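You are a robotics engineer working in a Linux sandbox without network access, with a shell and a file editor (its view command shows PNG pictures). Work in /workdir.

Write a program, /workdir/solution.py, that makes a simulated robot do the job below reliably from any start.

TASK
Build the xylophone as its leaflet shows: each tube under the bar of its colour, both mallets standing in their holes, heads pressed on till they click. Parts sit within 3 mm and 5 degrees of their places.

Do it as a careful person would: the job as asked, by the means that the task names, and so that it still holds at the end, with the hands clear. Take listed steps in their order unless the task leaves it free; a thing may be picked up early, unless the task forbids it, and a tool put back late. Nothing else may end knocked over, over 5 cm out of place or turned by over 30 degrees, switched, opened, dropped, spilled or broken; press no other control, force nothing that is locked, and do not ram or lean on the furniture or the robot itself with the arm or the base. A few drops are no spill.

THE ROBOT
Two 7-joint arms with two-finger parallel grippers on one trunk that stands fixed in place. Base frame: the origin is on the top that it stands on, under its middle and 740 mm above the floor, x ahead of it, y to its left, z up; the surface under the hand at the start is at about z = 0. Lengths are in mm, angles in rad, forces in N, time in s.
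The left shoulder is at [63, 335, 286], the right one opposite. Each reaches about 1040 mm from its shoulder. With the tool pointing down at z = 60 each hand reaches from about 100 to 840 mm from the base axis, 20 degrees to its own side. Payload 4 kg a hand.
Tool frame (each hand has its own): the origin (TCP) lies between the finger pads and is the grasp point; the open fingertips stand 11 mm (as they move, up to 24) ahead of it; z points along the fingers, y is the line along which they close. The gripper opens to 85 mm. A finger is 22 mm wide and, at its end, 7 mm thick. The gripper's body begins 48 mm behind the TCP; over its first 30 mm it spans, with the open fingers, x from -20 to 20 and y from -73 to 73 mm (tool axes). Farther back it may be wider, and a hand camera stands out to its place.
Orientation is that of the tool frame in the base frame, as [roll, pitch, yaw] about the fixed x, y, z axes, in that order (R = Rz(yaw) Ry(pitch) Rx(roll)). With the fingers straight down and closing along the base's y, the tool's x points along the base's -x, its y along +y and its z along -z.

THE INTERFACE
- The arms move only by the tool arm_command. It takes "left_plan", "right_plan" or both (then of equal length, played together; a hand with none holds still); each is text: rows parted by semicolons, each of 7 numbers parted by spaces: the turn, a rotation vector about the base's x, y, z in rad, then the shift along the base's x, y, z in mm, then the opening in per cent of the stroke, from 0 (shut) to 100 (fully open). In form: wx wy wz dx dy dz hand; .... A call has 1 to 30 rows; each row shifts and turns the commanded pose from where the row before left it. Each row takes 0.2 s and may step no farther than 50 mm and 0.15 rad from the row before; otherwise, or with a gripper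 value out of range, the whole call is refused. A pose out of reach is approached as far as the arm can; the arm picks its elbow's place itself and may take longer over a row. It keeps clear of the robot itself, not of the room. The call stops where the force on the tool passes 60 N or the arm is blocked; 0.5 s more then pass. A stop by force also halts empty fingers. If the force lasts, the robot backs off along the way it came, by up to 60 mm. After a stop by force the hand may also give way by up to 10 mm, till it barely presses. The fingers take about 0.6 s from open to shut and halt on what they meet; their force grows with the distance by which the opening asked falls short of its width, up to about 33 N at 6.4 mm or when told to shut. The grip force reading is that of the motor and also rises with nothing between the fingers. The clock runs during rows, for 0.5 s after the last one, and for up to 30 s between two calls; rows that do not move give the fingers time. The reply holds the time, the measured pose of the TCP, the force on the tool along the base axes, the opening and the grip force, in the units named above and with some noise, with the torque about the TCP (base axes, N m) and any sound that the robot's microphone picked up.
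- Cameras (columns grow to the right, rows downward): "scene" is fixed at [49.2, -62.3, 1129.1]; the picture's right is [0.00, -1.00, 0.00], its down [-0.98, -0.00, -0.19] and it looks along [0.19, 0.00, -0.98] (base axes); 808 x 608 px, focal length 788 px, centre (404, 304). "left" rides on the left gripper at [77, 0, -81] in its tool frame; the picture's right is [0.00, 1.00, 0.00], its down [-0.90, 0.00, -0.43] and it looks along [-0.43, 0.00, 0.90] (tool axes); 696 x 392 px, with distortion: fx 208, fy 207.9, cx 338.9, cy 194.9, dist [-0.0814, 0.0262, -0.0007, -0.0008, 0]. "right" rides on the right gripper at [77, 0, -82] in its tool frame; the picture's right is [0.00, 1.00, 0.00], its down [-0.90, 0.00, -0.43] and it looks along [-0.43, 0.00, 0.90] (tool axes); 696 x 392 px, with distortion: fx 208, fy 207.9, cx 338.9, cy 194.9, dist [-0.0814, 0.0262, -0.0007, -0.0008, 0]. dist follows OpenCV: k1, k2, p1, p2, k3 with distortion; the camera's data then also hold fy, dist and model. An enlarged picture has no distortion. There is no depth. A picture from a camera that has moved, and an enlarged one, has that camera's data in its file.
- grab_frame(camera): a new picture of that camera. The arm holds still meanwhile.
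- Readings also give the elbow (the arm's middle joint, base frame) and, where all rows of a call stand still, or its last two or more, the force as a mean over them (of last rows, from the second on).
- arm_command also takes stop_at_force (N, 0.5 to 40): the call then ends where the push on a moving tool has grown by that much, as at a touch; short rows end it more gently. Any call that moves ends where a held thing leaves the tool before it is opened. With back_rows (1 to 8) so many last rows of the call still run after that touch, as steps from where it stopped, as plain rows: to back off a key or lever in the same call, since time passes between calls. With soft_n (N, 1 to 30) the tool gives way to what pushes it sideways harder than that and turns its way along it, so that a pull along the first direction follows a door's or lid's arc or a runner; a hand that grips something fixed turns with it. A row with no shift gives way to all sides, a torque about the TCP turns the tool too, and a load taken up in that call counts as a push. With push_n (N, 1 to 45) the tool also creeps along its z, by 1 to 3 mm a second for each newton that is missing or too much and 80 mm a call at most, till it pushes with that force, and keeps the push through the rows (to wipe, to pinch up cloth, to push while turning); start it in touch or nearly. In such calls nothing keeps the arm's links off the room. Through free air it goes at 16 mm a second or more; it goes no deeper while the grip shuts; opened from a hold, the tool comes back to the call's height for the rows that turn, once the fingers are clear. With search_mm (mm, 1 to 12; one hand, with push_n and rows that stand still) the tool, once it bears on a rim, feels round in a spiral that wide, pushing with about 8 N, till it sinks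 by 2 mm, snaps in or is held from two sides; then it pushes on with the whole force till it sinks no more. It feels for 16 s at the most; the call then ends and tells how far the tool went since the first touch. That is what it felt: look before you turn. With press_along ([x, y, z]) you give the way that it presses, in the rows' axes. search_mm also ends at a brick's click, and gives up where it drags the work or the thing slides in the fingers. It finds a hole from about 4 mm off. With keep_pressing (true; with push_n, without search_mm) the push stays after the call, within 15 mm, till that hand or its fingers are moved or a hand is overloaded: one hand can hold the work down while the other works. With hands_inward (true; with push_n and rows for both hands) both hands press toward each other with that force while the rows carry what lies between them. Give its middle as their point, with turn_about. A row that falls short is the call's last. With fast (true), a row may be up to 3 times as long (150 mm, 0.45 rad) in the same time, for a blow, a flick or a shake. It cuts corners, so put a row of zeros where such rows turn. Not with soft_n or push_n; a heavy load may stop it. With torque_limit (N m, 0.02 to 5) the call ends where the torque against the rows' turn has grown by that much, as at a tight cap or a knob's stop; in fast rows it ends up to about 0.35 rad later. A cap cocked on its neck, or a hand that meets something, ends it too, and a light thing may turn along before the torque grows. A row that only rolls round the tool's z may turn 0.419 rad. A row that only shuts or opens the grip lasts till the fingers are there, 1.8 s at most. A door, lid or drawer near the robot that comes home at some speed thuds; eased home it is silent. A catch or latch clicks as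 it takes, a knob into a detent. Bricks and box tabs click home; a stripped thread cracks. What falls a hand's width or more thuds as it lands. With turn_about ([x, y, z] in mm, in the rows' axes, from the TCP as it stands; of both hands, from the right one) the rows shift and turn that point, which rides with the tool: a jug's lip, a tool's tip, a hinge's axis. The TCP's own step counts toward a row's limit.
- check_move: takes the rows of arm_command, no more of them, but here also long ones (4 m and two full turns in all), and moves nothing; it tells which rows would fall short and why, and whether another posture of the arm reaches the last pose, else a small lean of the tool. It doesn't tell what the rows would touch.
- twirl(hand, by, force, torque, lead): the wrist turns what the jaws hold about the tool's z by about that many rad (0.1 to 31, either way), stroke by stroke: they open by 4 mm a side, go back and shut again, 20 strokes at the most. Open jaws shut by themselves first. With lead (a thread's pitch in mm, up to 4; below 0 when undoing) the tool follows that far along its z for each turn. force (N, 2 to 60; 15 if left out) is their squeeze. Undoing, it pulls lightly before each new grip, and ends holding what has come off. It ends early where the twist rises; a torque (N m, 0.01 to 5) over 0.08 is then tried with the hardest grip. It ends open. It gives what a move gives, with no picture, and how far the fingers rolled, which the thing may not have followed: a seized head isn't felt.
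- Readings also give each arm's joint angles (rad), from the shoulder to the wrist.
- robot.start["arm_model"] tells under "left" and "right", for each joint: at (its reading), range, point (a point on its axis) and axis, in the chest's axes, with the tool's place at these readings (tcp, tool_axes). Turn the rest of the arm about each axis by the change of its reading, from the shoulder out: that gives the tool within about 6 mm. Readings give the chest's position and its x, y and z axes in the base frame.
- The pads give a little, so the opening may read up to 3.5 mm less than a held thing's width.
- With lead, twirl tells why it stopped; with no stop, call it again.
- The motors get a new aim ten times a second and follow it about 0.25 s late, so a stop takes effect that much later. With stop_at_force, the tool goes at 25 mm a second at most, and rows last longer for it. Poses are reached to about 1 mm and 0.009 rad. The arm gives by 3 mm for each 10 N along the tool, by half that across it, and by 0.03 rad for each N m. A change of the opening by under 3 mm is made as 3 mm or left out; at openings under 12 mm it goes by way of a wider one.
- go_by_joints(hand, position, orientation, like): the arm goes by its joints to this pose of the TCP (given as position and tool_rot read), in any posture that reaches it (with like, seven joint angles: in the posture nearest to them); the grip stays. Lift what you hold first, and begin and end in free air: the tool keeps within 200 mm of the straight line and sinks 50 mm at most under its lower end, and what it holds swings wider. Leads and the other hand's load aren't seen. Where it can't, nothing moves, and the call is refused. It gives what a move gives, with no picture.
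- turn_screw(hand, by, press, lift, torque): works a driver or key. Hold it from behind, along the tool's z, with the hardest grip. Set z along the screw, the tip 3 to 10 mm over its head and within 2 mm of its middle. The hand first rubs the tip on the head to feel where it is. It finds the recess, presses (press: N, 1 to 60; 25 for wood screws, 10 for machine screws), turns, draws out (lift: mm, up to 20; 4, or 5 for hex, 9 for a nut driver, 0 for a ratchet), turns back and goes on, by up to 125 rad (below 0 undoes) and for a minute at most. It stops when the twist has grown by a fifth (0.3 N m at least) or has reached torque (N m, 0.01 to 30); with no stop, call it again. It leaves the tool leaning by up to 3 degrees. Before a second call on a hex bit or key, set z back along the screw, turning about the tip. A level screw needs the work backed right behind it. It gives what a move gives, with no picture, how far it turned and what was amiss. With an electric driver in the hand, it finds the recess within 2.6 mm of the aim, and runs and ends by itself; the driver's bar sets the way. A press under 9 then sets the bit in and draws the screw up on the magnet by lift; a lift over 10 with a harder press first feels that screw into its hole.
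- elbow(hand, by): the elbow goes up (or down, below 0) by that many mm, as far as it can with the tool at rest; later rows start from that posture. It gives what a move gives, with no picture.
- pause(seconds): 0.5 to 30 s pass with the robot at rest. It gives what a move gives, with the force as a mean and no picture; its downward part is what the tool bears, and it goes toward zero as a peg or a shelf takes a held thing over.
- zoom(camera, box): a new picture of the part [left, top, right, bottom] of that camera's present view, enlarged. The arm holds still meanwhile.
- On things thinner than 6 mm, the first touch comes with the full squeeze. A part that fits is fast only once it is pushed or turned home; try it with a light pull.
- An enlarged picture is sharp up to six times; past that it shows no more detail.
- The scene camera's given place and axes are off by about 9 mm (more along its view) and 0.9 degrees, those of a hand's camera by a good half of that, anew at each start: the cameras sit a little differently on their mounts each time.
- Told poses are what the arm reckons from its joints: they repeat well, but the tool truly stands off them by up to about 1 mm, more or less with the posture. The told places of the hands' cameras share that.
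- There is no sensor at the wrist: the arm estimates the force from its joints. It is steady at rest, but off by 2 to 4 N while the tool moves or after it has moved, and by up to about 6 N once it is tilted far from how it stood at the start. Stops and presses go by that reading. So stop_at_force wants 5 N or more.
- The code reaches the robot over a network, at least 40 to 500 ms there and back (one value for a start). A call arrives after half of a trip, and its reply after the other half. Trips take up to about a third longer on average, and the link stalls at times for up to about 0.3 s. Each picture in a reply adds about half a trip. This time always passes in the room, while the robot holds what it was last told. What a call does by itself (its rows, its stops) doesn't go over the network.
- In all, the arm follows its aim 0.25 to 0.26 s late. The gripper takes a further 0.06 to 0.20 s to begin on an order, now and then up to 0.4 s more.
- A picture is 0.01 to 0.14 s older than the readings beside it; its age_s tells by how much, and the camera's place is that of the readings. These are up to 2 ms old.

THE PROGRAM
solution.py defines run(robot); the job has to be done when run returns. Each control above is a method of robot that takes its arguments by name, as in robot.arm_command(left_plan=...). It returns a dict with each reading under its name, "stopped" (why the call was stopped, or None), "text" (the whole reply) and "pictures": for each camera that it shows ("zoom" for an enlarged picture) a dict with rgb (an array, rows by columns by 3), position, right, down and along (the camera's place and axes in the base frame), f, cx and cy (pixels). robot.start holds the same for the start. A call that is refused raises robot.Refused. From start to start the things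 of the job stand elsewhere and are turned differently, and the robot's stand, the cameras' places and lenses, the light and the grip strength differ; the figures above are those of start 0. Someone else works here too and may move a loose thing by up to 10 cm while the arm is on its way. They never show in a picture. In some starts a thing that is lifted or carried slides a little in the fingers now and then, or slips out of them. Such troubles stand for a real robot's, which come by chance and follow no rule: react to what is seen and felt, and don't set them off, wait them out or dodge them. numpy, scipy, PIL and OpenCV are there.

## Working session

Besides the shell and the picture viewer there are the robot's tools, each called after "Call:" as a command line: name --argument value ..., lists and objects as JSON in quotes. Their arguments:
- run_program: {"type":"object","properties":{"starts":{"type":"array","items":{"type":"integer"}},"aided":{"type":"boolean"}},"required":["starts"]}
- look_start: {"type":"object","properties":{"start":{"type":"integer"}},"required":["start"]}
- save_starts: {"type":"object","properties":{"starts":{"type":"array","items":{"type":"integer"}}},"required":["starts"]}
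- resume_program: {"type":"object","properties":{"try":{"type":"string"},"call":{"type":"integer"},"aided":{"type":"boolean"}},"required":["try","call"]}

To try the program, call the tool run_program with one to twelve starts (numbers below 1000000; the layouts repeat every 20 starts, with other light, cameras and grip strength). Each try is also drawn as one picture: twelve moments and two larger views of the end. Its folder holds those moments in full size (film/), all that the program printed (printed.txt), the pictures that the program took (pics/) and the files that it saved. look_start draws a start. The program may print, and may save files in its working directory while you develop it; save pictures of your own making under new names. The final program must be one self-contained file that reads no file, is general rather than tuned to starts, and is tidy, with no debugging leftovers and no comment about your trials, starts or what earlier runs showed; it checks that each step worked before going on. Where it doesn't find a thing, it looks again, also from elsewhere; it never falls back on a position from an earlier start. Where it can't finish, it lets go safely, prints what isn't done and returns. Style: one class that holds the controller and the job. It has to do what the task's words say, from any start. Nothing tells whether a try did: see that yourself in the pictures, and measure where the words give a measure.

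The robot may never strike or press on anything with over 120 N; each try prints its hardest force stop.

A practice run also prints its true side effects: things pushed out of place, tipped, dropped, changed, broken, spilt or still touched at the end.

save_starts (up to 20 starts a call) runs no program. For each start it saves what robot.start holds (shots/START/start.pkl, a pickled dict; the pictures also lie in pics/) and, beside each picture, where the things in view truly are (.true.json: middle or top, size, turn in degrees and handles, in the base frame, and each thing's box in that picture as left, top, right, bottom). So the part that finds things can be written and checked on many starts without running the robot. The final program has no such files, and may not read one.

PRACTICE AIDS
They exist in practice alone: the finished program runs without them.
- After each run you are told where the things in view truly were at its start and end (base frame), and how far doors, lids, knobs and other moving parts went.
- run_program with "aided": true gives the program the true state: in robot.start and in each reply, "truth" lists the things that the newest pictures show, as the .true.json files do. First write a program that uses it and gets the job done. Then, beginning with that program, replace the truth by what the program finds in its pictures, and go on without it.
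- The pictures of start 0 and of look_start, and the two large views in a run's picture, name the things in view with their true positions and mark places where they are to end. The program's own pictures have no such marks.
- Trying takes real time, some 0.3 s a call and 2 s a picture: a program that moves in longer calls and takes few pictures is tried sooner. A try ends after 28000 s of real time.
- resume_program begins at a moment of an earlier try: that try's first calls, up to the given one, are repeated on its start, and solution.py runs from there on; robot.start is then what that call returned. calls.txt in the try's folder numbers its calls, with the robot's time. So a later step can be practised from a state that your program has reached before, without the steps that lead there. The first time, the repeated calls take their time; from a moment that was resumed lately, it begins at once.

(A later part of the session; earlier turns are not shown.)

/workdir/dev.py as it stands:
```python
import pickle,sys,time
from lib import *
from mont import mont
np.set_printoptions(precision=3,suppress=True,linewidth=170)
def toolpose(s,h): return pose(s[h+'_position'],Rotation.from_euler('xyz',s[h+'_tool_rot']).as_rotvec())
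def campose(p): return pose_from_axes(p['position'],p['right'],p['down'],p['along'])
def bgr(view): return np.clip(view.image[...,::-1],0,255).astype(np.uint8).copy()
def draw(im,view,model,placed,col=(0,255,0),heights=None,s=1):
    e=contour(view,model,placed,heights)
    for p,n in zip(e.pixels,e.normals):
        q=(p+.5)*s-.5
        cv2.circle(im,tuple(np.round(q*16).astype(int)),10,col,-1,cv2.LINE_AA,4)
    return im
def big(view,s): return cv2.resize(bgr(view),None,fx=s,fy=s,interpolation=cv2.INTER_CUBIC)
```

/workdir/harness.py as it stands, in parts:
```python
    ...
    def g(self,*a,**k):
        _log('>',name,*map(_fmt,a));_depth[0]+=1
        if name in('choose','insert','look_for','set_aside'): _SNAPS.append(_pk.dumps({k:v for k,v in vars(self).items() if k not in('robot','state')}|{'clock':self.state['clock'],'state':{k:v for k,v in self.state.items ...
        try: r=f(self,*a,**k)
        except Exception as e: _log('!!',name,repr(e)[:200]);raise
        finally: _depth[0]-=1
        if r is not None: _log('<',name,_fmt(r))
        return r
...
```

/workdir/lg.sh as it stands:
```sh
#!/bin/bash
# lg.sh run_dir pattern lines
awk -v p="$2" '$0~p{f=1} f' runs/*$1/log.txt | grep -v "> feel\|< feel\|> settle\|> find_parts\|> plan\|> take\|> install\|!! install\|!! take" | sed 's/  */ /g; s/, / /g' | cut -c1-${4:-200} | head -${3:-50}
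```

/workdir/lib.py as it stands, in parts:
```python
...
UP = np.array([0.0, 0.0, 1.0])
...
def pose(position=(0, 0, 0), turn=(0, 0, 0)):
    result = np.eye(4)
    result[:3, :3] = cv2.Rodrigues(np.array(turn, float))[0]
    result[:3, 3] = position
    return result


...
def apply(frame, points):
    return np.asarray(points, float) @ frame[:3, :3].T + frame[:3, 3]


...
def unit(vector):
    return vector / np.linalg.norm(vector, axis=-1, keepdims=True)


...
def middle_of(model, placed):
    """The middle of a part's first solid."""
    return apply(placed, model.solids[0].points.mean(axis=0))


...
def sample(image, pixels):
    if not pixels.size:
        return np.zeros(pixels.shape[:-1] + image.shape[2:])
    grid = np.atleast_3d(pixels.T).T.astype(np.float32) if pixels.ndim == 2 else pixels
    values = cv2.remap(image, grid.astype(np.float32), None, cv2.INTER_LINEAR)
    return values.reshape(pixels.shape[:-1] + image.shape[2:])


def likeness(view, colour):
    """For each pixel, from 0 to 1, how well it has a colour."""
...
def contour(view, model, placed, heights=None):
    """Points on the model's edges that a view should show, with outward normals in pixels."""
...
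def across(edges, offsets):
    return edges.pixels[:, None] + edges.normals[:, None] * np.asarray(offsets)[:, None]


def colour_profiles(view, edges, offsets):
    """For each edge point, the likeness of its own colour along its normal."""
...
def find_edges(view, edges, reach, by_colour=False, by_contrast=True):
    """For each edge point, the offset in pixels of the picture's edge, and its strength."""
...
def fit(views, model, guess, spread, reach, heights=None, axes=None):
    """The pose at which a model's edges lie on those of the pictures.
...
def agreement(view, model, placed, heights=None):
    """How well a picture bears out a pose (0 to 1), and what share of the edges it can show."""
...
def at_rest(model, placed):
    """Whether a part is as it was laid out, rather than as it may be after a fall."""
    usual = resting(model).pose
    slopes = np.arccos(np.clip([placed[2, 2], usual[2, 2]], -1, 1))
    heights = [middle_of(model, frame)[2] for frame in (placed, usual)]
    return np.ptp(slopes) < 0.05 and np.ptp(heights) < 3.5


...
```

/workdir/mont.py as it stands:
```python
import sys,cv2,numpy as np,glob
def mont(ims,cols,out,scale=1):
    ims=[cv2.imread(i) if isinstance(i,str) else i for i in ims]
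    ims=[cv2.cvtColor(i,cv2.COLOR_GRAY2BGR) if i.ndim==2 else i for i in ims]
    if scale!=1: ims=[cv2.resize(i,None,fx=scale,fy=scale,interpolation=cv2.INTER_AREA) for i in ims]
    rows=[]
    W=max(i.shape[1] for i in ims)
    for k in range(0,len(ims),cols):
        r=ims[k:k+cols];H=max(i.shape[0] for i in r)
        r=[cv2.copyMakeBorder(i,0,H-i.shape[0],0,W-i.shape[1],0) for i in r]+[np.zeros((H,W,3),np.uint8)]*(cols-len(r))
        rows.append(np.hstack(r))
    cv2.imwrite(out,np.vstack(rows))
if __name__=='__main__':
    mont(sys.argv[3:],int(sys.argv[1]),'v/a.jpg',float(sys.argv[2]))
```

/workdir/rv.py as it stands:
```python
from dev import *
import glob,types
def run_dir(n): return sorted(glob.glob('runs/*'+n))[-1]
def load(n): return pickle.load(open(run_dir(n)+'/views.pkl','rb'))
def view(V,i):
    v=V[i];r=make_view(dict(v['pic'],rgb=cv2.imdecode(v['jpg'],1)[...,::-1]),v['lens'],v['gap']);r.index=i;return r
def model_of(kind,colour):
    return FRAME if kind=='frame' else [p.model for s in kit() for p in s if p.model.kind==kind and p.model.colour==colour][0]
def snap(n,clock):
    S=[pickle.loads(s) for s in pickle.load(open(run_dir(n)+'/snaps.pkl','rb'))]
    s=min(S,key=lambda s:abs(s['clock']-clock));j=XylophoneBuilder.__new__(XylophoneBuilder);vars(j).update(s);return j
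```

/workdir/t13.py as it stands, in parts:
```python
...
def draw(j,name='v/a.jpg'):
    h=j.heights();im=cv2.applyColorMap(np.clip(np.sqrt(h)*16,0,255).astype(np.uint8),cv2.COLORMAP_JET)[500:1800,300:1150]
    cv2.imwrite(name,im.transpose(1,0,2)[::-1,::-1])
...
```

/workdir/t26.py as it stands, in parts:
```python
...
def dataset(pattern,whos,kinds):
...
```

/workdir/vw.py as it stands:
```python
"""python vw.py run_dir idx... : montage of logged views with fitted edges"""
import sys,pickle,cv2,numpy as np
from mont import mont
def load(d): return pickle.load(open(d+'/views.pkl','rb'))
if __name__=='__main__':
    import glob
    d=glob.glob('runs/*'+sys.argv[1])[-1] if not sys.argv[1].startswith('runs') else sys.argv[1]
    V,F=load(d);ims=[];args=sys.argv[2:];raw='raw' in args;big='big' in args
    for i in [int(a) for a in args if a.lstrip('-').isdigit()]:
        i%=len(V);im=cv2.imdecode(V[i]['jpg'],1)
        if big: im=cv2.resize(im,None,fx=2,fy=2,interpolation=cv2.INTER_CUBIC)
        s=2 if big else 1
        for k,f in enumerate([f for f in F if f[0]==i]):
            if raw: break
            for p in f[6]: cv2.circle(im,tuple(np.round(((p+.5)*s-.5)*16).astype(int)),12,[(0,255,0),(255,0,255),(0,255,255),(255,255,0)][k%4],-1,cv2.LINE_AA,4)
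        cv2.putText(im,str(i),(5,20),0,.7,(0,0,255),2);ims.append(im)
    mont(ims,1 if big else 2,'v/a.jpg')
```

```bash
cd /workdir; ./lg.sh 019_start220 "^ 42[0-9]\\\\.[0-9] " 140 190 | awk '/fit measure_grip/{n++; if(n%6!=1&&n%6!=2) next} {print}'
```

```text
 420.8 < find_parts [orange bar]
 420.8 #238 arm l 6 [459.2 80.5 57.3] F [-0.7 -1.3 1.9] gap 48.4 q 0.3 0.7 -0.3 1.7 0.3 0.7 -1.0 
 423.5 fit confirm bar view67 at [400.9 70.6 -2.7] d [ 0. -0. -0.002] [-4.2 -0.7 -2.7] agree 0.86 0.88
 423.5 #240 arm l 7 {'stop_at_force': 8.0} [454.6 79.8 26.8] F [1.1 -0.2 2.7] gap 48.4 q 0.4 0.8 -0.3 1.8 0.3 0.6 -1.0 
 426.2 fit confirm bar view68 at [401.1 70.7 -0.2] d [-0. 0. 0.] [ 0.2 0.1 -0.2] agree 0.55 0.70
 426.2 > let_go 48.00
 426.2 #242 arm l 1 [454.8 79.7 27.2] F [1.2 -0.2 2.6] gap 48.4 q 0.4 0.8 -0.3 1.8 0.3 0.6 -1.0 
 427.7 #243 arm l 4 [455.0 79.7 52.3] F [1.2 0.0 1.2] gap 48.4 q 0.4 0.7 -0.3 1.8 0.3 0.7 -1.0 
 429.3 #244 arm l 4 [455.5 79.3 122.6] F [0.0 -1.0 -1.0] gap 48.4 q 0.3 0.6 -0.4 1.7 0.3 0.9 -1.0 
 430.9 > look_for orange bar
 430.9 #245 arm l 1 [455.4 79.3 122.4] F [0.0 -1.0 -0.9] gap 85.1 q 0.3 0.6 -0.4 1.7 0.3 0.9 -1.0 
 432.3 > travel <428.0 48.5 231.9|-37 0>
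 432.3 #247 arm l 11 [428.5 49.0 232.2] F [0.1 0.8 0.3] gap 85.1 q 0.2 0.5 -0.6 1.5 0.3 1.2 -0.3 
 435.7 > travel <409.6 104.5 231.9|76 0>
 435.7 #250 arm l 24 [410.4 103.9 232.7] F [1.1 -2.8 1.2] gap 85.1 q 0.4 0.3 -0.2 1.7 0.1 1.1 -2.0 
 442.0 > travel <369.5 55.1 231.9|-152 0>
 442.0 #253 arm l 30 [372.5 60.7 232.0] F [0.8 0.4 0.3] gap 85.1 q 0.0 0.5 -1.0 1.7 0.5 1.2 1.1 
 449.6 #254 arm l 5 [368.7 55.6 232.9] F [1.3 -0.2 1.4] gap 85.1 q -0.0 0.6 -1.2 1.7 0.6 1.2 1.4 
 451.3 > sits orange bar [view69]
 451.3 fit sits bar view69 at [378.5 -47.4 90.9] d [-0.001 -0.002 0.001] [ 0. -0. -3.1] agree 0.27 0.92
 451.3 < sits False
 451.3 > sits orange bar [view70]
 451.3 fit sits bar view70 at [378.5 -47.3 94.4] d [ 0. -0.001 -0. ] [ 0. -0. 0.4] agree 0.00 0.00
 451.3 < sits False
 451.3 > sits orange bar [view71]
 451.3 fit sits bar view71 at [378.3 -47.3 90.3] d [0.001 0.006 0.001] [-0.1 -0. -3.7] agree 0.20 0.93
 451.3 < sits False
 451.3 > sits orange bar [view69,view70,view71]
 451.3 fit sits bar view71 at [378.4 -47.4 89.9] d [-0.001 0.006 0.001] [-0.1 -0.1 -4.1] agree 0.20 0.92
 451.3 < sits False
 451.3 < find_parts [orange bar,red bar]
 451.3 > choose [orange bar,red bar]
 451.3 < plan {hand=left take={tool=<351.6 201.4 26.9|0 0> width=28.00 gap=48.00 room=0.00 cost=0.14} leave={tool=<378.5 -5.3 120.9|0 0> goal=<378.5 -5.3 94.0|0 57> drop=0 cost=0.05} cost=0.
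 451.3 < choose red bar
 451.3 < plan {hand=left take={tool=<351.6 201.4 26.9|0 0> width=28.00 gap=48.00 room=0.00 cost=0.14} leave={tool=<378.5 -5.3 120.9|0 0> goal=<378.5 -5.3 94.0|0 57> drop=0 cost=0.05} cost=0.
 451.3 > travel <351.6 201.4 146.9|0 0>
 451.3 #257 arm l 24 [351.3 201.4 147.3] F [-0.8 -1.5 0.9] gap 85.1 q 0.1 0.3 -0.4 2.1 0.2 0.7 -0.6 
 459.3 < find_parts [orange bar,red bar]
 459.3 #259 arm l 5 [350.8 201.2 57.1] F [1.1 -2.0 1.7] gap 48.4 q 0.2 0.5 -0.3 2.2 0.4 0.4 -0.8 
 461.7 fit confirm bar view73 at [350.8 201.1 -0.4] d [-0. -0. -0.] [-0.6 -0.3 -0.3] agree 0.97 0.87
 461.7 #261 arm l 8 {'stop_at_force': 8.0} [351.0 200.3 26.6] F [1.0 0.2 2.2] gap 48.4 q 0.2 0.6 -0.2 2.3 0.4 0.3 -0.8 
 464.6 fit confirm bar view74 at [350.7 201.2 -0.2] d [-0. -0. -0.] [-0.2 0.1 -0.2] agree 0.97 0.75
 464.6 #263 arm l 1 [351.1 200.2 27.1] F [0.7 0.5 2.3] gap 27.9 q 0.2 0.6 -0.2 2.3 0.4 0.3 -0.8 
 467.0 #264 arm l 4 [351.6 199.6 67.5] F [1.1 -1.2 -0.6] gap 27.9 q 0.2 0.5 -0.3 2.2 0.3 0.5 -0.8 
 468.6 < take {hand=left take={tool=<351.4 201.4 26.9|0 0> width=28.00 gap=48.00 room=0.00 cost=0.14} leave={tool=<378.5 -5.3 120.9|0 0> goal=<378.5 -5.3 94.0|0 57> drop=0 cost=0.05} cost=0.
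 468.6 > insert red bar
 468.6 > travel <378.9 -5.3 195.1|0 0>
 468.6 #266 arm l 11 [379.0 -6.2 195.1] F [0.6 -0.4 1.4] gap 27.9 q 0.5 0.5 -0.5 1.6 0.2 1.1 -1.0 
 471.9 TRUE red-dot bar [379.0 -6.0 174.0] -90.0 1
 471.9 fit measure_grip bar view75 at [379.2 -6.9 167.5] d [-0. -0. -0.003] [-0. 0.7 -0. ] agree 0.97 0.66
 471.9 fit measure_grip bar view75 at [379.1 -6.9 168.3] d [-0.001 -0.001 -0.003] [-0.1 0.7 0.8] agree 0.97 0.65
 471.9 fit follow_frame frame view75 at [ 378.6 -110.5 0.1] d [ 0. 0. -0.] [ 0.1 -0.2 0.1] agree 0.84 0.15
 471.9 #268 arm l 3 [379.1 -6.6 156.5] F [0.0 -0.6 0.5] gap 27.9 q 0.5 0.6 -0.4 1.7 0.3 1.0 -1.1 
 474.0 TRUE red-dot bar [379.0 -7.0 136.0] -90.0 0
 474.0 fit measure_grip bar view76 at [379.3 -7.6 130.2] d [-0. 0. -0.] [-0. 0. -0.] agree 0.94 0.67
 474.0 fit measure_grip bar view76 at [378.6 -7.6 129.4] d [-0.001 -0.002 -0. ] [-0.7 0. -0.8] agree 0.93 0.67
 474.0 fit follow_frame frame view76 at [ 378.3 -110.9 0.1] d [ 0. -0. -0.] [-0.2 -0.5 0.1] agree 0.74 0.11
 474.0 > enter red bar <379.6 -6.6 140.1|0 0> 0
 474.0 #270 arm l 2 [379.6 -6.5 144.7] F [-0.1 -0.6 1.4] gap 27.9 q 0.5 0.6 -0.4 1.7 0.3 0.9 -1.1 
 476.1 #271 arm l 6 {'stop_at_force': 8.0} [379.1 -5.5 136.9] F [-1.1 0.2 0.8] gap 27.9 q 0.5 0.6 -0.4 1.7 0.3 0.9 -1.1 stopped in row 6 (left hand): 
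 478.1 #272 arm l 4 {'stop_at_force': 12.0} [379.3 -5.9 122.8] F [-2.5 1.9 3.1] gap 27.9 q 0.5 0.6 -0.4 1.7 0.3 0.9 -1.1 
 479.7 TRUE red-dot bar [379.0 -6.0 102.0] -90.0 0
 479.7 fit measure_grip bar view77 at [378.4 -6.4 95.4] d [-0. 0. -0.001] [ 0. -0. -0.] agree 0.90 0.69
 479.7 fit measure_grip bar view77 at [378.7 -6.4 95.6] d [-0. 0.002 -0. ] [ 0.3 -0. 0.3] agree 0.93 0.69
 479.7 < enter True
 479.7 > let_go 34.00
 479.7 #274 arm l 1 [380.0 -6.9 121.7] F [-0.2 -1.7 2.5] gap 34.1 q 0.5 0.6 -0.4 1.7 0.3 0.9 -1.1 
 481.4 #275 arm l 4 [380.7 -7.7 146.9] F [-0.3 -0.6 -0.8] gap 34.1 q 0.5 0.6 -0.4 1.7 0.3 0.9 -1.1 
 483.0 #276 arm l 4 [380.9 -8.1 217.7] F [-0.8 -0.6 -0.3] gap 34.1 q 0.5 0.5 -0.4 1.6 0.2 1.1 -1.0 
 484.6 TRUE red-dot bar [379.0 -6.0 100.0] -90.0 0
 484.6 fit follow_frame frame view78 at [ 378.8 -110.7 0.1] d [ 0. 0. -0.] [ 0.3 -0.3 0.1] agree 0.76 0.20
 484.6 > sits red bar [view78]
 484.6 fit sits bar view78 at [379.1 -6.4 94. ] d [ 0.002 -0.006 -0.001] [ 0.6 -0.9 -0. ] agree 0.87 0.93
 484.6 < sits True
 484.6 > choose [orange bar]
 484.6 < plan {hand=left take={tool=<480.9 83.9 26.9|9 0> width=28.00 gap=48.00 room=0.50 cost=0.54} leave={tool=<456.0 -47.4 120.9|0 0> goal=<378.5 -47.5 94.0|0 57> drop=6 cost=2.27} cost=3
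 484.6 < choose orange bar
 484.6 < plan {hand=left take={tool=<480.9 83.9 26.9|9 0> width=28.00 gap=48.00 room=0.50 cost=0.54} leave={tool=<456.0 -47.4 120.9|0 0> goal=<378.5 -47.5 94.0|0 57> drop=6 cost=2.27} cost=3
 484.6 > travel <480.9 83.9 146.9|9 0>
 484.6 #279 arm l 7 [480.8 84.2 147.2] F [-0.9 -1.0 0.1] gap 85.1 q 0.3 0.6 -0.4 1.6 0.2 1.0 -0.9 
 489.1 < find_parts [orange bar]
 489.1 #281 arm l 6 [481.2 84.1 56.8] F [0.3 -1.3 0.5] gap 48.4 q 0.3 0.8 -0.3 1.7 0.3 0.8 -0.9 
 491.6 fit confirm bar view80 at [404.4 71.2 -0. ] d [-0. 0. -0.003] [-0.4 0. -0. ] agree 0.96 0.75
 491.6 #283 arm l 7 {'stop_at_force': 8.0} [480.9 83.6 26.8] F [0.2 -0.8 1.2] gap 48.4 q 0.4 0.8 -0.3 1.7 0.3 0.7 -1.0 
 494.3 fit confirm bar view81 at [404. 71.2 -0.5] d [0. 0. 0.001] [-0.4 0. -0.5] agree 0.89 0.36
 494.3 #285 arm l 1 [480.8 83.6 26.7] F [0.2 -0.9 1.2] gap 27.9 q 0.4 0.8 -0.3 1.7 0.3 0.7 -1.0 
 496.7 #286 arm l 4 [481.4 83.3 67.2] F [-0.4 -1.6 1.3] gap 27.9 q 0.3 0.7 -0.3 1.7 0.3 0.8 -0.9 
 498.3 < take {hand=left take={tool=<481.2 84.3 26.8|9 0> width=28.00 gap=48.00 room=0.50 cost=0.54} leave={tool=<456.0 -47.4 120.9|0 0> goal=<378.5 -47.5 94.0|0 57> drop=6 cost=2.27} cost=3
 498.3 > insert orange bar
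 498.3 > travel <456.3 -47.4 194.7|0 0>
 498.3 #288 arm l 9 [456.2 -47.7 195.1] F [0.2 -0.6 0.1] gap 27.9 q 0.6 0.7 -0.4 1.3 0.3 1.2 -0.9 
 501.3 TRUE orange-dot bar [379.0 -48.0 175.0] -90.0 0
 501.3 fit measure_grip bar view82 at [379. -48.2 168.1] d [-0. 0. -0.006] [-0. 1.1 0. ] agree 0.80 0.19
 501.3 fit measure_grip bar view82 at [378.7 -48.2 167.6] d [-0. -0.007 -0.005] [-0.3 1.1 -0.5] agree 0.80 0.21
 501.3 fit follow_frame frame view82 at [ 378.6 -110.3 -0.1] d [ 0. -0. -0.] [-0. 0.1 -0.1] agree 0.98 0.08
 501.3 #290 arm l 3 [457.1 -47.1 157.2] F [1.3 -0.8 2.0] gap 27.9 q 0.5 0.7 -0.4 1.3 0.3 1.1 -1.0 
 503.3 TRUE orange-dot bar [379.0 -47.0 137.0] -90.0 0
 503.3 fit measure_grip bar view83 at [379.2 -47.7 129.6] d [ 0. 0. -0.001] [0. 0.1 0. ] agree 0.78 0.19
 503.3 fit measure_grip bar view83 at [379.5 -47.7 130.2] d [ 0. 0.006 -0.001] [0.3 0.1 0.6] agree 0.80 0.19
 503.3 fit follow_frame frame view83 at [ 378.6 -110.6 -0.1] d [ 0. 0. -0.] [ 0.1 -0.2 -0.1] agree 0.79 0.02
 503.3 > enter orange bar <456.5 -48.4 139.4|0 0> 6
 503.3 #292 arm l 2 [456.5 -48.9 143.0] F [1.0 -1.6 1.2] gap 27.9 q 0.5 0.8 -0.4 1.4 0.3 1.1 -1.0 
 505.3 #293 arm l 2 [456.5 -48.9 143.3] F [1.1 -1.4 1.2] gap 27.9 q 0.5 0.7 -0.4 1.4 0.3 1.1 -1.0 
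 506.4 #294 arm l 2 [456.5 -48.9 143.3] F [1.1 -1.5 1.3] gap 27.9 q 0.5 0.7 -0.4 1.4 0.3 1.1 -1.0 
 507.6 #295 arm l 2 [456.5 -48.9 143.3] F [1.0 -1.5 1.1] gap 27.9 q 0.5 0.7 -0.4 1.4 0.3 1.1 -1.0 
 508.8 #296 arm l 6 {'stop_at_force': 8.0} [456.2 -48.0 132.6] F [0.2 -0.5 2.2] gap 27.9 q 0.5 0.8 -0.4 1.4 0.3 1.1 -1.0 
 510.8 #297 arm l 2 {'stop_at_force': 12.0} [456.4 -47.8 127.2] F [0.6 -1.3 1.3] gap 27.9 q 0.5 0.8 -0.4 1.4 0.3 1.1 -1.0 
 511.9 TRUE orange-dot bar [379.0 -48.0 106.0] -90.0 0
 511.9 fit measure_grip bar view84 at [379.2 -48.2 100.1] d [ 0. -0. 0.001] [-0. 0.1 -0. ] agree 0.16 0.19
 511.9 fit measure_grip bar view84 at [379.1 -48.2 100.1] d [0. 0.004 0.001] [-0.1 0.1 0. ] agree 0.16 0.19
 511.9 !! enter RuntimeError('the orange bar is not seen between the fingers')
 511.9 !! insert RuntimeError('the orange bar is not seen between the fingers')
 511.9 > set_aside orange bar [<448.6 119.5 0.0|0 57>,<448.6 119.5 0.0|0 57>,<348.6 119.5 0.0|0 57>,<348.6 119.5 0.0|0 57>,<348.6 119.5 0.0|0 57>,<348.6 119.5 0.0|0 57>,<348.6 119.5 0.0|0 57
 511.9 > travel <526.4 358.7 71.5|0 0>
 511.9 #300 arm l 20 [526.8 359.2 71.1] F [0.8 -1.1 0.9] gap 27.9 q -0.3 0.7 -0.4 1.7 0.3 0.8 -0.2 
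 518.1 #301 arm l 10 {'stop_at_force': 8.0} [527.1 358.5 29.1] F [-0.1 -1.1 0.8] gap 27.9 q -0.3 0.8 -0.3 1.8 0.3 0.7 -0.2 stopped in row 10 (left hand): 
```

```bash
cd /workdir; python vw.py 019_start220 66 67 68 83 84 81 raw
```

```text
(no output)
```

View /workdir/v/a.jpg

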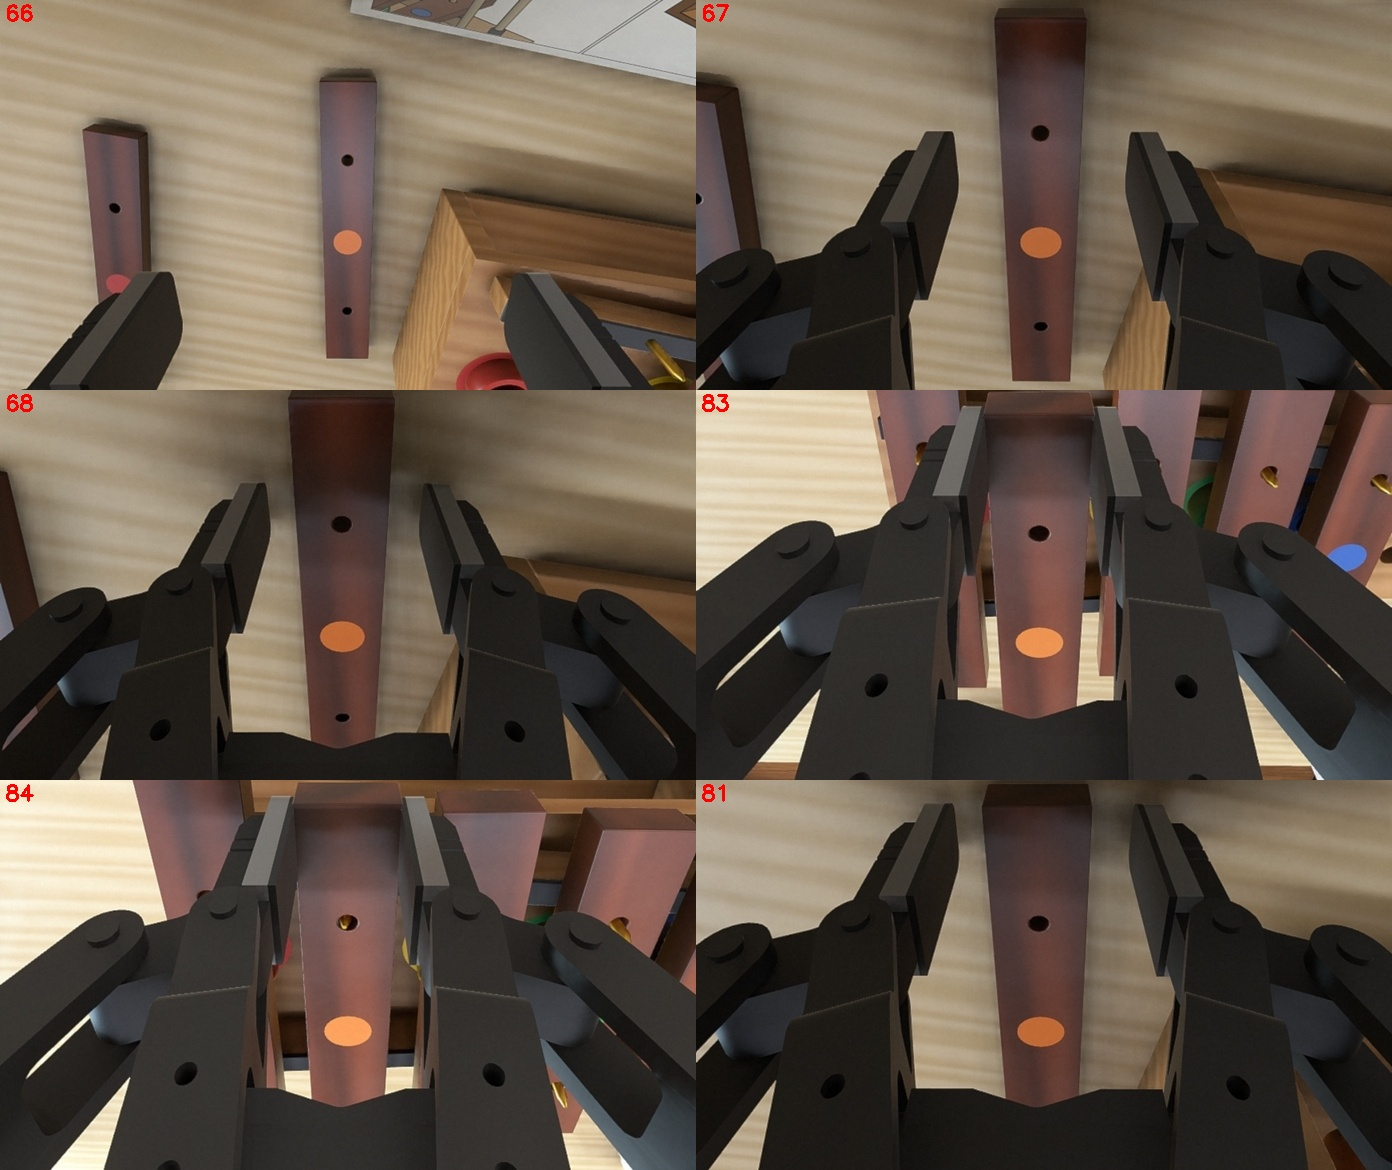

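```bash
cd /workdir; cat > t32.py <<'E'
from rv import *
V,F=load(sys.argv[1]);ims=[]
for i in map(int,sys.argv[2:]):
    v=view(V,i);f=[f for f in F if f[0]==i][0];m=model_of(f[2],f[3])
    e=contour(v,m,f[5]);d=max(2.5,1.2*v.focal/np.linalg.norm(f[5][:3,3]-v.camera[:3,3]))
    ins,out=colour_profiles(v,e,(-d,d)).T;g,s=find_edges(v,e,d+1)
    for l in np.unique(e.loops):
        k=e.loops==l;print(i,l,e.colours[k][0],k.sum(),'in %.2f out %.2f sharp %.2f gap %.1f'%(ins[k].mean(),out[k].mean(),(s*(abs(g)<.7*d))[k].mean(),abs(g[k]).mean()),'d %.1f'%d,sample(v.image,across(e,(-d,d))[k]).mean(0).round())
    ims+=[draw(bgr(v),v,m,f[5]),(np.dstack([likeness(v,'rosewood'),v.free*.3,likeness(v,m.colour)])*255).astype(np.uint8)]
    print(v.lens.cast)
mont(ims,2,'v/a.jpg')
E
python t32.py 019_start220 67 68 84
```

```text
67 0 rosewood 114 in 0.99 out 0.31 sharp 0.94 gap 0.7 d 2.7 [[72. 51. 47.]
 [98. 86. 72.]]
67 1 orange 18 in 0.97 out 0.40 sharp 0.78 gap 1.2 d 2.7 [[180. 103.  59.]
 [ 95.  57.  46.]]
67 2  12 in 0.00 out 0.00 sharp 1.00 gap 0.6 d 2.7 [[ 6.  2.  2.]
 [75. 52. 47.]]
67 3  12 in 0.00 out 0.00 sharp 0.17 gap 3.0 d 2.7 [[47. 32. 29.]
 [73. 53. 51.]]
[-0.026 -0.053]
68 0 rosewood 91 in 0.98 out 0.21 sharp 0.85 gap 0.8 d 2.8 [[62. 43. 38.]
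 [92. 80. 66.]]
68 1 orange 19 in 0.73 out 0.47 sharp 0.11 gap 3.3 d 2.8 [[148.  84.  51.]
 [127.  76.  53.]]
68 3  12 in 0.00 out 0.00 sharp 0.02 gap 2.1 d 2.8 [[57. 40. 36.]
 [57. 39. 36.]]
[-0.026 -0.053]
84 0 rosewood 33 in 0.25 out 0.57 sharp 0.88 gap 0.5 d 2.9 [[119.  88.  84.]
 [ 99.  78.  65.]]
84 3  12 in 0.00 out 0.00 sharp 1.00 gap 0.6 d 2.9 [[ 78.  51.  25.]
 [143. 103.  96.]]
[-0.026 -0.053]
```

View /workdir/v/a.jpg

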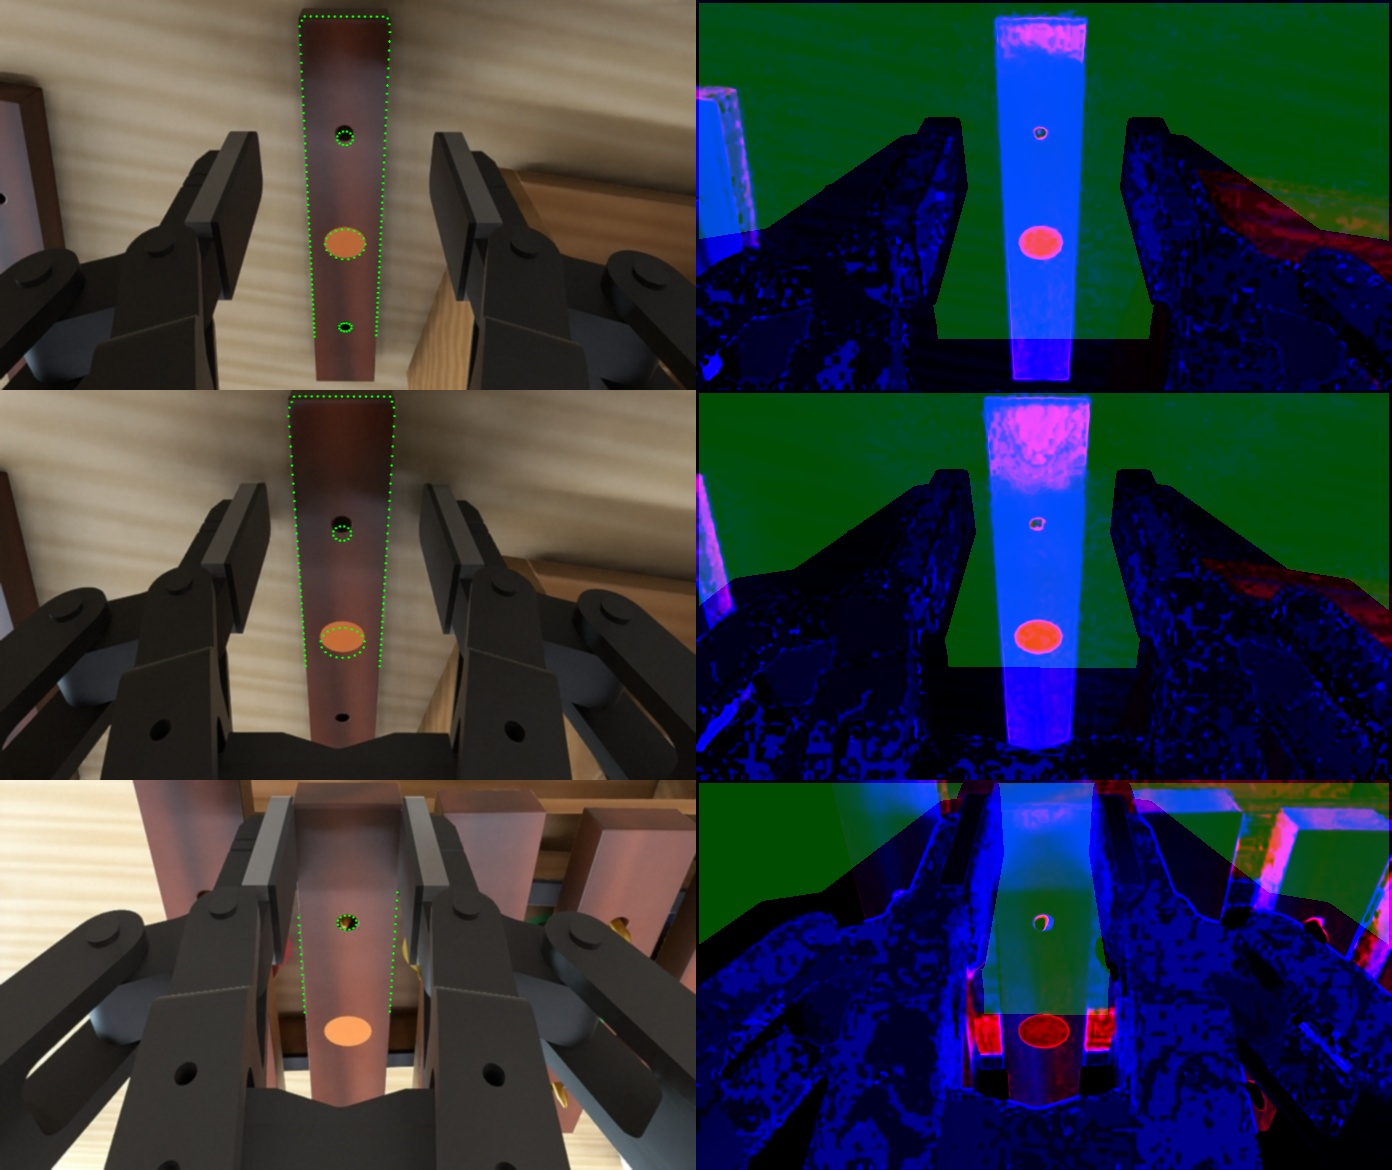

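```bash
cd /workdir; cat t26.py; cat t28.py
```

```text
# dataset of close-up fits with the truth
from rv import *
import re
def dataset(pattern,whos,kinds):
    for d in sorted(sum([glob.glob('runs/'+p) for p in pattern],[])):
        try: V,F=pickle.load(open(d+'/views.pkl','rb'));T0=pickle.load(open(d+'/truth.pkl','rb'))[0]
        except Exception: continue
        known=[(t['name'],np.array(t['centre'],float),0,-1) for t in T0 if 'centre' in t];at={};n=0
        for l in open(d+'/log.txt'):
            m=re.search(r'^\s*(\S+).*TRUE (.*?) \[(.*?)\] (\S+) (\S+)',l)
            if m: known.append((m[2],np.array(eval(m[3])),float(m[5]) if m[5]!='None' else 0,float(m[1])))
            m=re.search(r'fit \S+ \S+ view(\d+)',l)
            if m: at.setdefault(int(m[1]),len(known))
        done=set()
        for f in F:
            if f[1] in whos and f[2] in kinds and (f[0],f[1]) not in done:
                done.add((f[0],f[1]));model=model_of(f[2],f[3])
                top=model.height if f[2] in('head','tube') else 12 if f[2]=='bar' else 170
                mid=apply(f[5],(0,0,top/2))
                c=[k for k in known[:at[f[0]]] if f[2] in k[0] and np.linalg.norm(k[1]-mid)<9]
                if c and (f[1]!='measure_grip' or abs(c[-1][3]-V[f[0]]['clock'])<.1): yield d[5:],V,f,model,top,c[-1]
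if __name__=='__main__':
    out=collections.defaultdict(list) if 0 else {}
    for name,V,f,model,top,t in dataset(['015_*','016_*','017_*'],('confirm',),sys.argv[1:]):
        v=view(V,f[0]);g=f[4];mid=apply(g,(0,0,top/2));ray=mid-v.camera[:3,3];al=unit(ray*(1,1,0));ac=np.cross(UP,al)
        el=np.degrees(np.arcsin(-unit(ray)[2]));res={'guess':g,'now':f[5]}
        if t[2]>3: continue
        for sz,sx in((1,3),(1,1.5),(.5,1)):
            res['z%g x%g'%(sz,sx)]=fit([v],model,g,(1e-4,1e-4,.03,sx,sx,sz),4,None,pose(middle_of(model,g)))
        for k,p in res.items():
            e=apply(p,(0,0,top/2))-t[1];out.setdefault(k,[]).append((el,np.linalg.norm(ray),e@al,e@ac,p[2,3]))
    for lo,hi in((0,25),(25,40),(40,55),(55,91)):
        for k,r in out.items():
            r=np.array(r);r=r[(r[:,0]>=lo)&(r[:,0]<hi)]
            if len(r): print(lo,hi,'%-9s'%k,len(r),'along mean %.1f sd %.1f max %.1f  across sd %.1f  z %.1f sd %.1f'%(r[:,2].mean(),r[:,2].std(),np.abs(r[:,2]).max(),r[:,3].std(),r[:,4].mean(),r[:,4].std()))
from t26 import *
r=[]
for name,V,f,model,top,t in dataset(['015_*','016_*','017_*'],('stand_upright',),['head']):
    v=view(V,f[0]);seat=f[4]
    p=fit([v],model,seat,(.02,.02,.005,.4,.4,4),8,None,pose(seat[:3,3]-(0,0,170-13.5-22.5)))
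    s=support([v],model,p,None);r.append((*(apply(p,(0,0,11.5))-t[1]),*(apply(f[5],(0,0,11.5))-t[1])[:2],p[2,3]-seat[2,3],*s))
r=np.array(r);print(len(r));print(r.mean(0).round(2),r.std(0).round(2),r.min(0).round(2),r.max(0).round(2),sep='\n')
```

```bash
cd /workdir; cat > t33.py <<'E'
from t26 import *
out={}
for name,V,f,model,top,t in dataset(['017_*','018_*','019_*'],('confirm',),sys.argv[1:]):
    v=view(V,f[0]);g=f[4];mid=apply(g,(0,0,top/2));ray=mid-v.camera[:3,3];al=unit(ray*(1,1,0));ac=np.cross(UP,al)
    if t[2]>3 and f[2]!='stick' or not at_rest(model,g): continue
    el=np.degrees(np.arcsin(-unit(ray)[2]));res={'guess':g}
    for sz,sx in((.05,3),(.3,3),(1,3),(.3,1.5)):
        res['z%g x%g'%(sz,sx)]=fit([v],model,g,(1e-4,1e-4,.03,sx,sx,sz),4,None,pose(middle_of(model,g)))
    for k,p in res.items():
        e=apply(p,(0,0,top/2))-t[1];out.setdefault(k,[]).append((el,np.linalg.norm(ray),e@al,e@ac,(p-g)[2,3],agreement(v,model,p)[0]))
for lo,hi in((0,35),(35,55),(55,91)):
    for k,r in out.items():
        r=np.array(r);r=r[(r[:,0]>=lo)&(r[:,0]<hi)]
        if len(r): print(lo,hi,'%-10s'%k,len(r),'along mean %.1f sd %.2f max %.1f  across sd %.2f  z %.1f sd %.1f'%(r[:,2].mean(),r[:,2].std(),np.abs(r[:,2]).max(),r[:,3].std(),r[:,4].mean(),r[:,4].std()),'agree',np.sort(r[:,5])[:3].round(2))
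E
(python t33.py bar > o1.txt; python t33.py stick >> o1.txt) & (python t33.py head > o2.txt; python t33.py tube >> o2.txt); wait; cat o1.txt o2.txt
```

```text
0 35 guess      42 along mean 0.2 sd 1.08 max 4.5  across sd 0.72  z 0.0 sd 0.0 agree [0.02 0.53 0.58]
0 35 z0.05 x3   42 along mean 0.2 sd 1.28 max 5.9  across sd 0.68  z -0.0 sd 0.0 agree [0.03 0.63 0.74]
0 35 z0.3 x3    42 along mean 0.3 sd 1.23 max 5.9  across sd 0.68  z -0.1 sd 0.2 agree [0.03 0.63 0.76]
0 35 z1 x3      42 along mean 0.5 sd 1.12 max 5.5  across sd 0.70  z -0.2 sd 0.4 agree [0.02 0.68 0.76]
0 35 z0.3 x1.5  42 along mean 0.3 sd 1.22 max 5.9  across sd 0.68  z -0.1 sd 0.2 agree [0.03 0.63 0.76]
35 55 guess      165 along mean 0.2 sd 0.84 max 3.3  across sd 0.72  z 0.0 sd 0.0 agree [0.05 0.52 0.58]
35 55 z0.05 x3   165 along mean 0.3 sd 0.88 max 4.5  across sd 0.75  z -0.0 sd 0.0 agree [0.05 0.54 0.73]
35 55 z0.3 x3    165 along mean 0.3 sd 0.88 max 4.5  across sd 0.75  z -0.1 sd 0.1 agree [0.05 0.54 0.74]
35 55 z1 x3      165 along mean 0.4 sd 0.93 max 4.3  across sd 0.75  z -0.2 sd 0.4 agree [0.05 0.56 0.81]
35 55 z0.3 x1.5  165 along mean 0.3 sd 0.88 max 4.5  across sd 0.75  z -0.1 sd 0.1 agree [0.05 0.54 0.74]
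55 91 guess      131 along mean 0.1 sd 0.66 max 2.1  across sd 0.68  z 0.0 sd 0.0 agree [0.01 0.02 0.04]
55 91 z0.05 x3   131 along mean 0.1 sd 0.75 max 2.3  across sd 0.72  z -0.0 sd 0.0 agree [0.01 0.02 0.03]
55 91 z0.3 x3    131 along mean 0.2 sd 0.75 max 2.3  across sd 0.72  z -0.1 sd 0.1 agree [0.01 0.02 0.03]
55 91 z1 x3      131 along mean 0.3 sd 0.78 max 2.6  across sd 0.72  z -0.2 sd 0.5 agree [0.01 0.02 0.03]
55 91 z0.3 x1.5  131 along mean 0.2 sd 0.74 max 2.3  across sd 0.71  z -0.1 sd 0.1 agree [0.01 0.02 0.03]
55 91 guess      101 along mean 0.0 sd 1.41 max 7.1  across sd 1.17  z 0.0 sd 0.0 agree [0.72 0.76 0.77]
55 91 z0.05 x3   101 along mean 0.3 sd 1.47 max 7.4  across sd 1.08  z -0.0 sd 0.0 agree [0.79 0.81 0.82]
55 91 z0.3 x3    101 along mean 0.3 sd 1.47 max 7.4  across sd 1.08  z -0.0 sd 0.0 agree [0.79 0.81 0.82]
55 91 z1 x3      101 along mean 0.3 sd 1.47 max 7.4  across sd 1.08  z -0.0 sd 0.1 agree [0.77 0.81 0.82]
55 91 z0.3 x1.5  101 along mean 0.3 sd 1.46 max 7.4  across sd 1.09  z 0.0 sd 0.0 agree [0.8  0.82 0.82]
0 35 guess      13 along mean -0.8 sd 1.11 max 3.2  across sd 0.71  z 0.0 sd 0.0 agree [0.64 0.67 0.69]
0 35 z0.05 x3   13 along mean -1.0 sd 2.26 max 7.1  across sd 0.73  z -0.0 sd 0.0 agree [0.64 0.68 0.74]
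0 35 z0.3 x3    13 along mean -0.8 sd 1.77 max 5.1  across sd 0.74  z -0.0 sd 0.2 agree [0.64 0.68 0.77]
0 35 z1 x3      13 along mean -0.7 sd 1.11 max 2.6  across sd 0.74  z -0.0 sd 0.4 agree [0.64 0.68 0.77]
0 35 z0.3 x1.5  13 along mean -0.8 sd 1.64 max 4.7  across sd 0.74  z -0.0 sd 0.2 agree [0.64 0.68 0.76]
35 55 guess      51 along mean -0.5 sd 0.69 max 2.4  across sd 0.69  z 0.0 sd 0.0 agree [0.62 0.62 0.64]
35 55 z0.05 x3   51 along mean -0.5 sd 0.77 max 2.5  across sd 0.70  z 0.0 sd 0.0 agree [0.61 0.65 0.65]
35 55 z0.3 x3    51 along mean -0.6 sd 0.76 max 2.6  across sd 0.70  z 0.1 sd 0.0 agree [0.62 0.65 0.65]
35 55 z1 x3      51 along mean -0.9 sd 0.74 max 2.9  across sd 0.70  z 0.4 sd 0.2 agree [0.62 0.65 0.65]
35 55 z0.3 x1.5  51 along mean -0.6 sd 0.76 max 2.6  across sd 0.70  z 0.1 sd 0.0 agree [0.62 0.65 0.65]
55 91 guess      30 along mean -0.3 sd 0.67 max 2.1  across sd 0.63  z 0.0 sd 0.0 agree [0.06 0.56 0.6 ]
55 91 z0.05 x3   30 along mean -0.4 sd 0.72 max 2.4  across sd 0.59  z 0.0 sd 0.0 agree [0.08 0.56 0.63]
55 91 z0.3 x3    30 along mean -0.4 sd 0.72 max 2.4  across sd 0.59  z 0.0 sd 0.0 agree [0.08 0.56 0.63]
55 91 z1 x3      30 along mean -0.5 sd 0.72 max 2.5  across sd 0.59  z 0.2 sd 0.1 agree [0.08 0.56 0.63]
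55 91 z0.3 x1.5  30 along mean -0.4 sd 0.71 max 2.4  across sd 0.59  z 0.0 sd 0.0 agree [0.08 0.56 0.63]
0 35 guess      22 along mean 0.0 sd 0.84 max 2.5  across sd 0.43  z 0.0 sd 0.0 agree [0.57 0.72 0.75]
0 35 z0.05 x3   22 along mean -0.4 sd 1.17 max 3.7  across sd 0.54  z -0.0 sd 0.0 agree [0.55 0.63 0.71]
0 35 z0.3 x3    22 along mean -0.1 sd 1.00 max 2.9  across sd 0.54  z -0.1 sd 0.2 agree [0.54 0.63 0.7 ]
0 35 z1 x3      22 along mean 0.2 sd 0.94 max 2.5  across sd 0.52  z -0.3 sd 0.4 agree [0.54 0.62 0.81]
0 35 z0.3 x1.5  22 along mean -0.1 sd 0.98 max 2.9  across sd 0.54  z -0.1 sd 0.2 agree [0.54 0.63 0.7 ]
35 55 guess      98 along mean -0.1 sd 0.60 max 1.5  across sd 0.56  z 0.0 sd 0.0 agree [-0.01 -0.01  0.42]
35 55 z0.05 x3   98 along mean -0.4 sd 0.71 max 2.5  across sd 0.60  z -0.0 sd 0.0 agree [-0.01 -0.01  0.42]
35 55 z0.3 x3    98 along mean -0.2 sd 0.66 max 2.1  across sd 0.60  z -0.1 sd 0.1 agree [-0.01 -0.01  0.42]
35 55 z1 x3      98 along mean 0.1 sd 0.61 max 1.6  across sd 0.60  z -0.4 sd 0.3 agree [-0.01 -0.01  0.42]
35 55 z0.3 x1.5  98 along mean -0.2 sd 0.66 max 2.1  across sd 0.60  z -0.1 sd 0.1 agree [-0.01 -0.01  0.42]
55 91 guess      182 along mean -0.1 sd 0.78 max 2.0  across sd 0.64  z 0.0 sd 0.0 agree [-0.   -0.    0.72]
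55 91 z0.05 x3   182 along mean -0.2 sd 0.80 max 2.0  across sd 0.65  z -0.0 sd 0.0 agree [-0.   -0.    0.89]
55 91 z0.3 x3    182 along mean -0.2 sd 0.80 max 2.0  across sd 0.65  z -0.0 sd 0.1 agree [-0.   -0.    0.89]
55 91 z1 x3      182 along mean -0.1 sd 0.78 max 2.0  across sd 0.65  z -0.2 sd 0.3 agree [-0.   -0.    0.89]
55 91 z0.3 x1.5  182 along mean -0.2 sd 0.79 max 2.0  across sd 0.65  z -0.0 sd 0.1 agree [-0.    0.    0.89]
```

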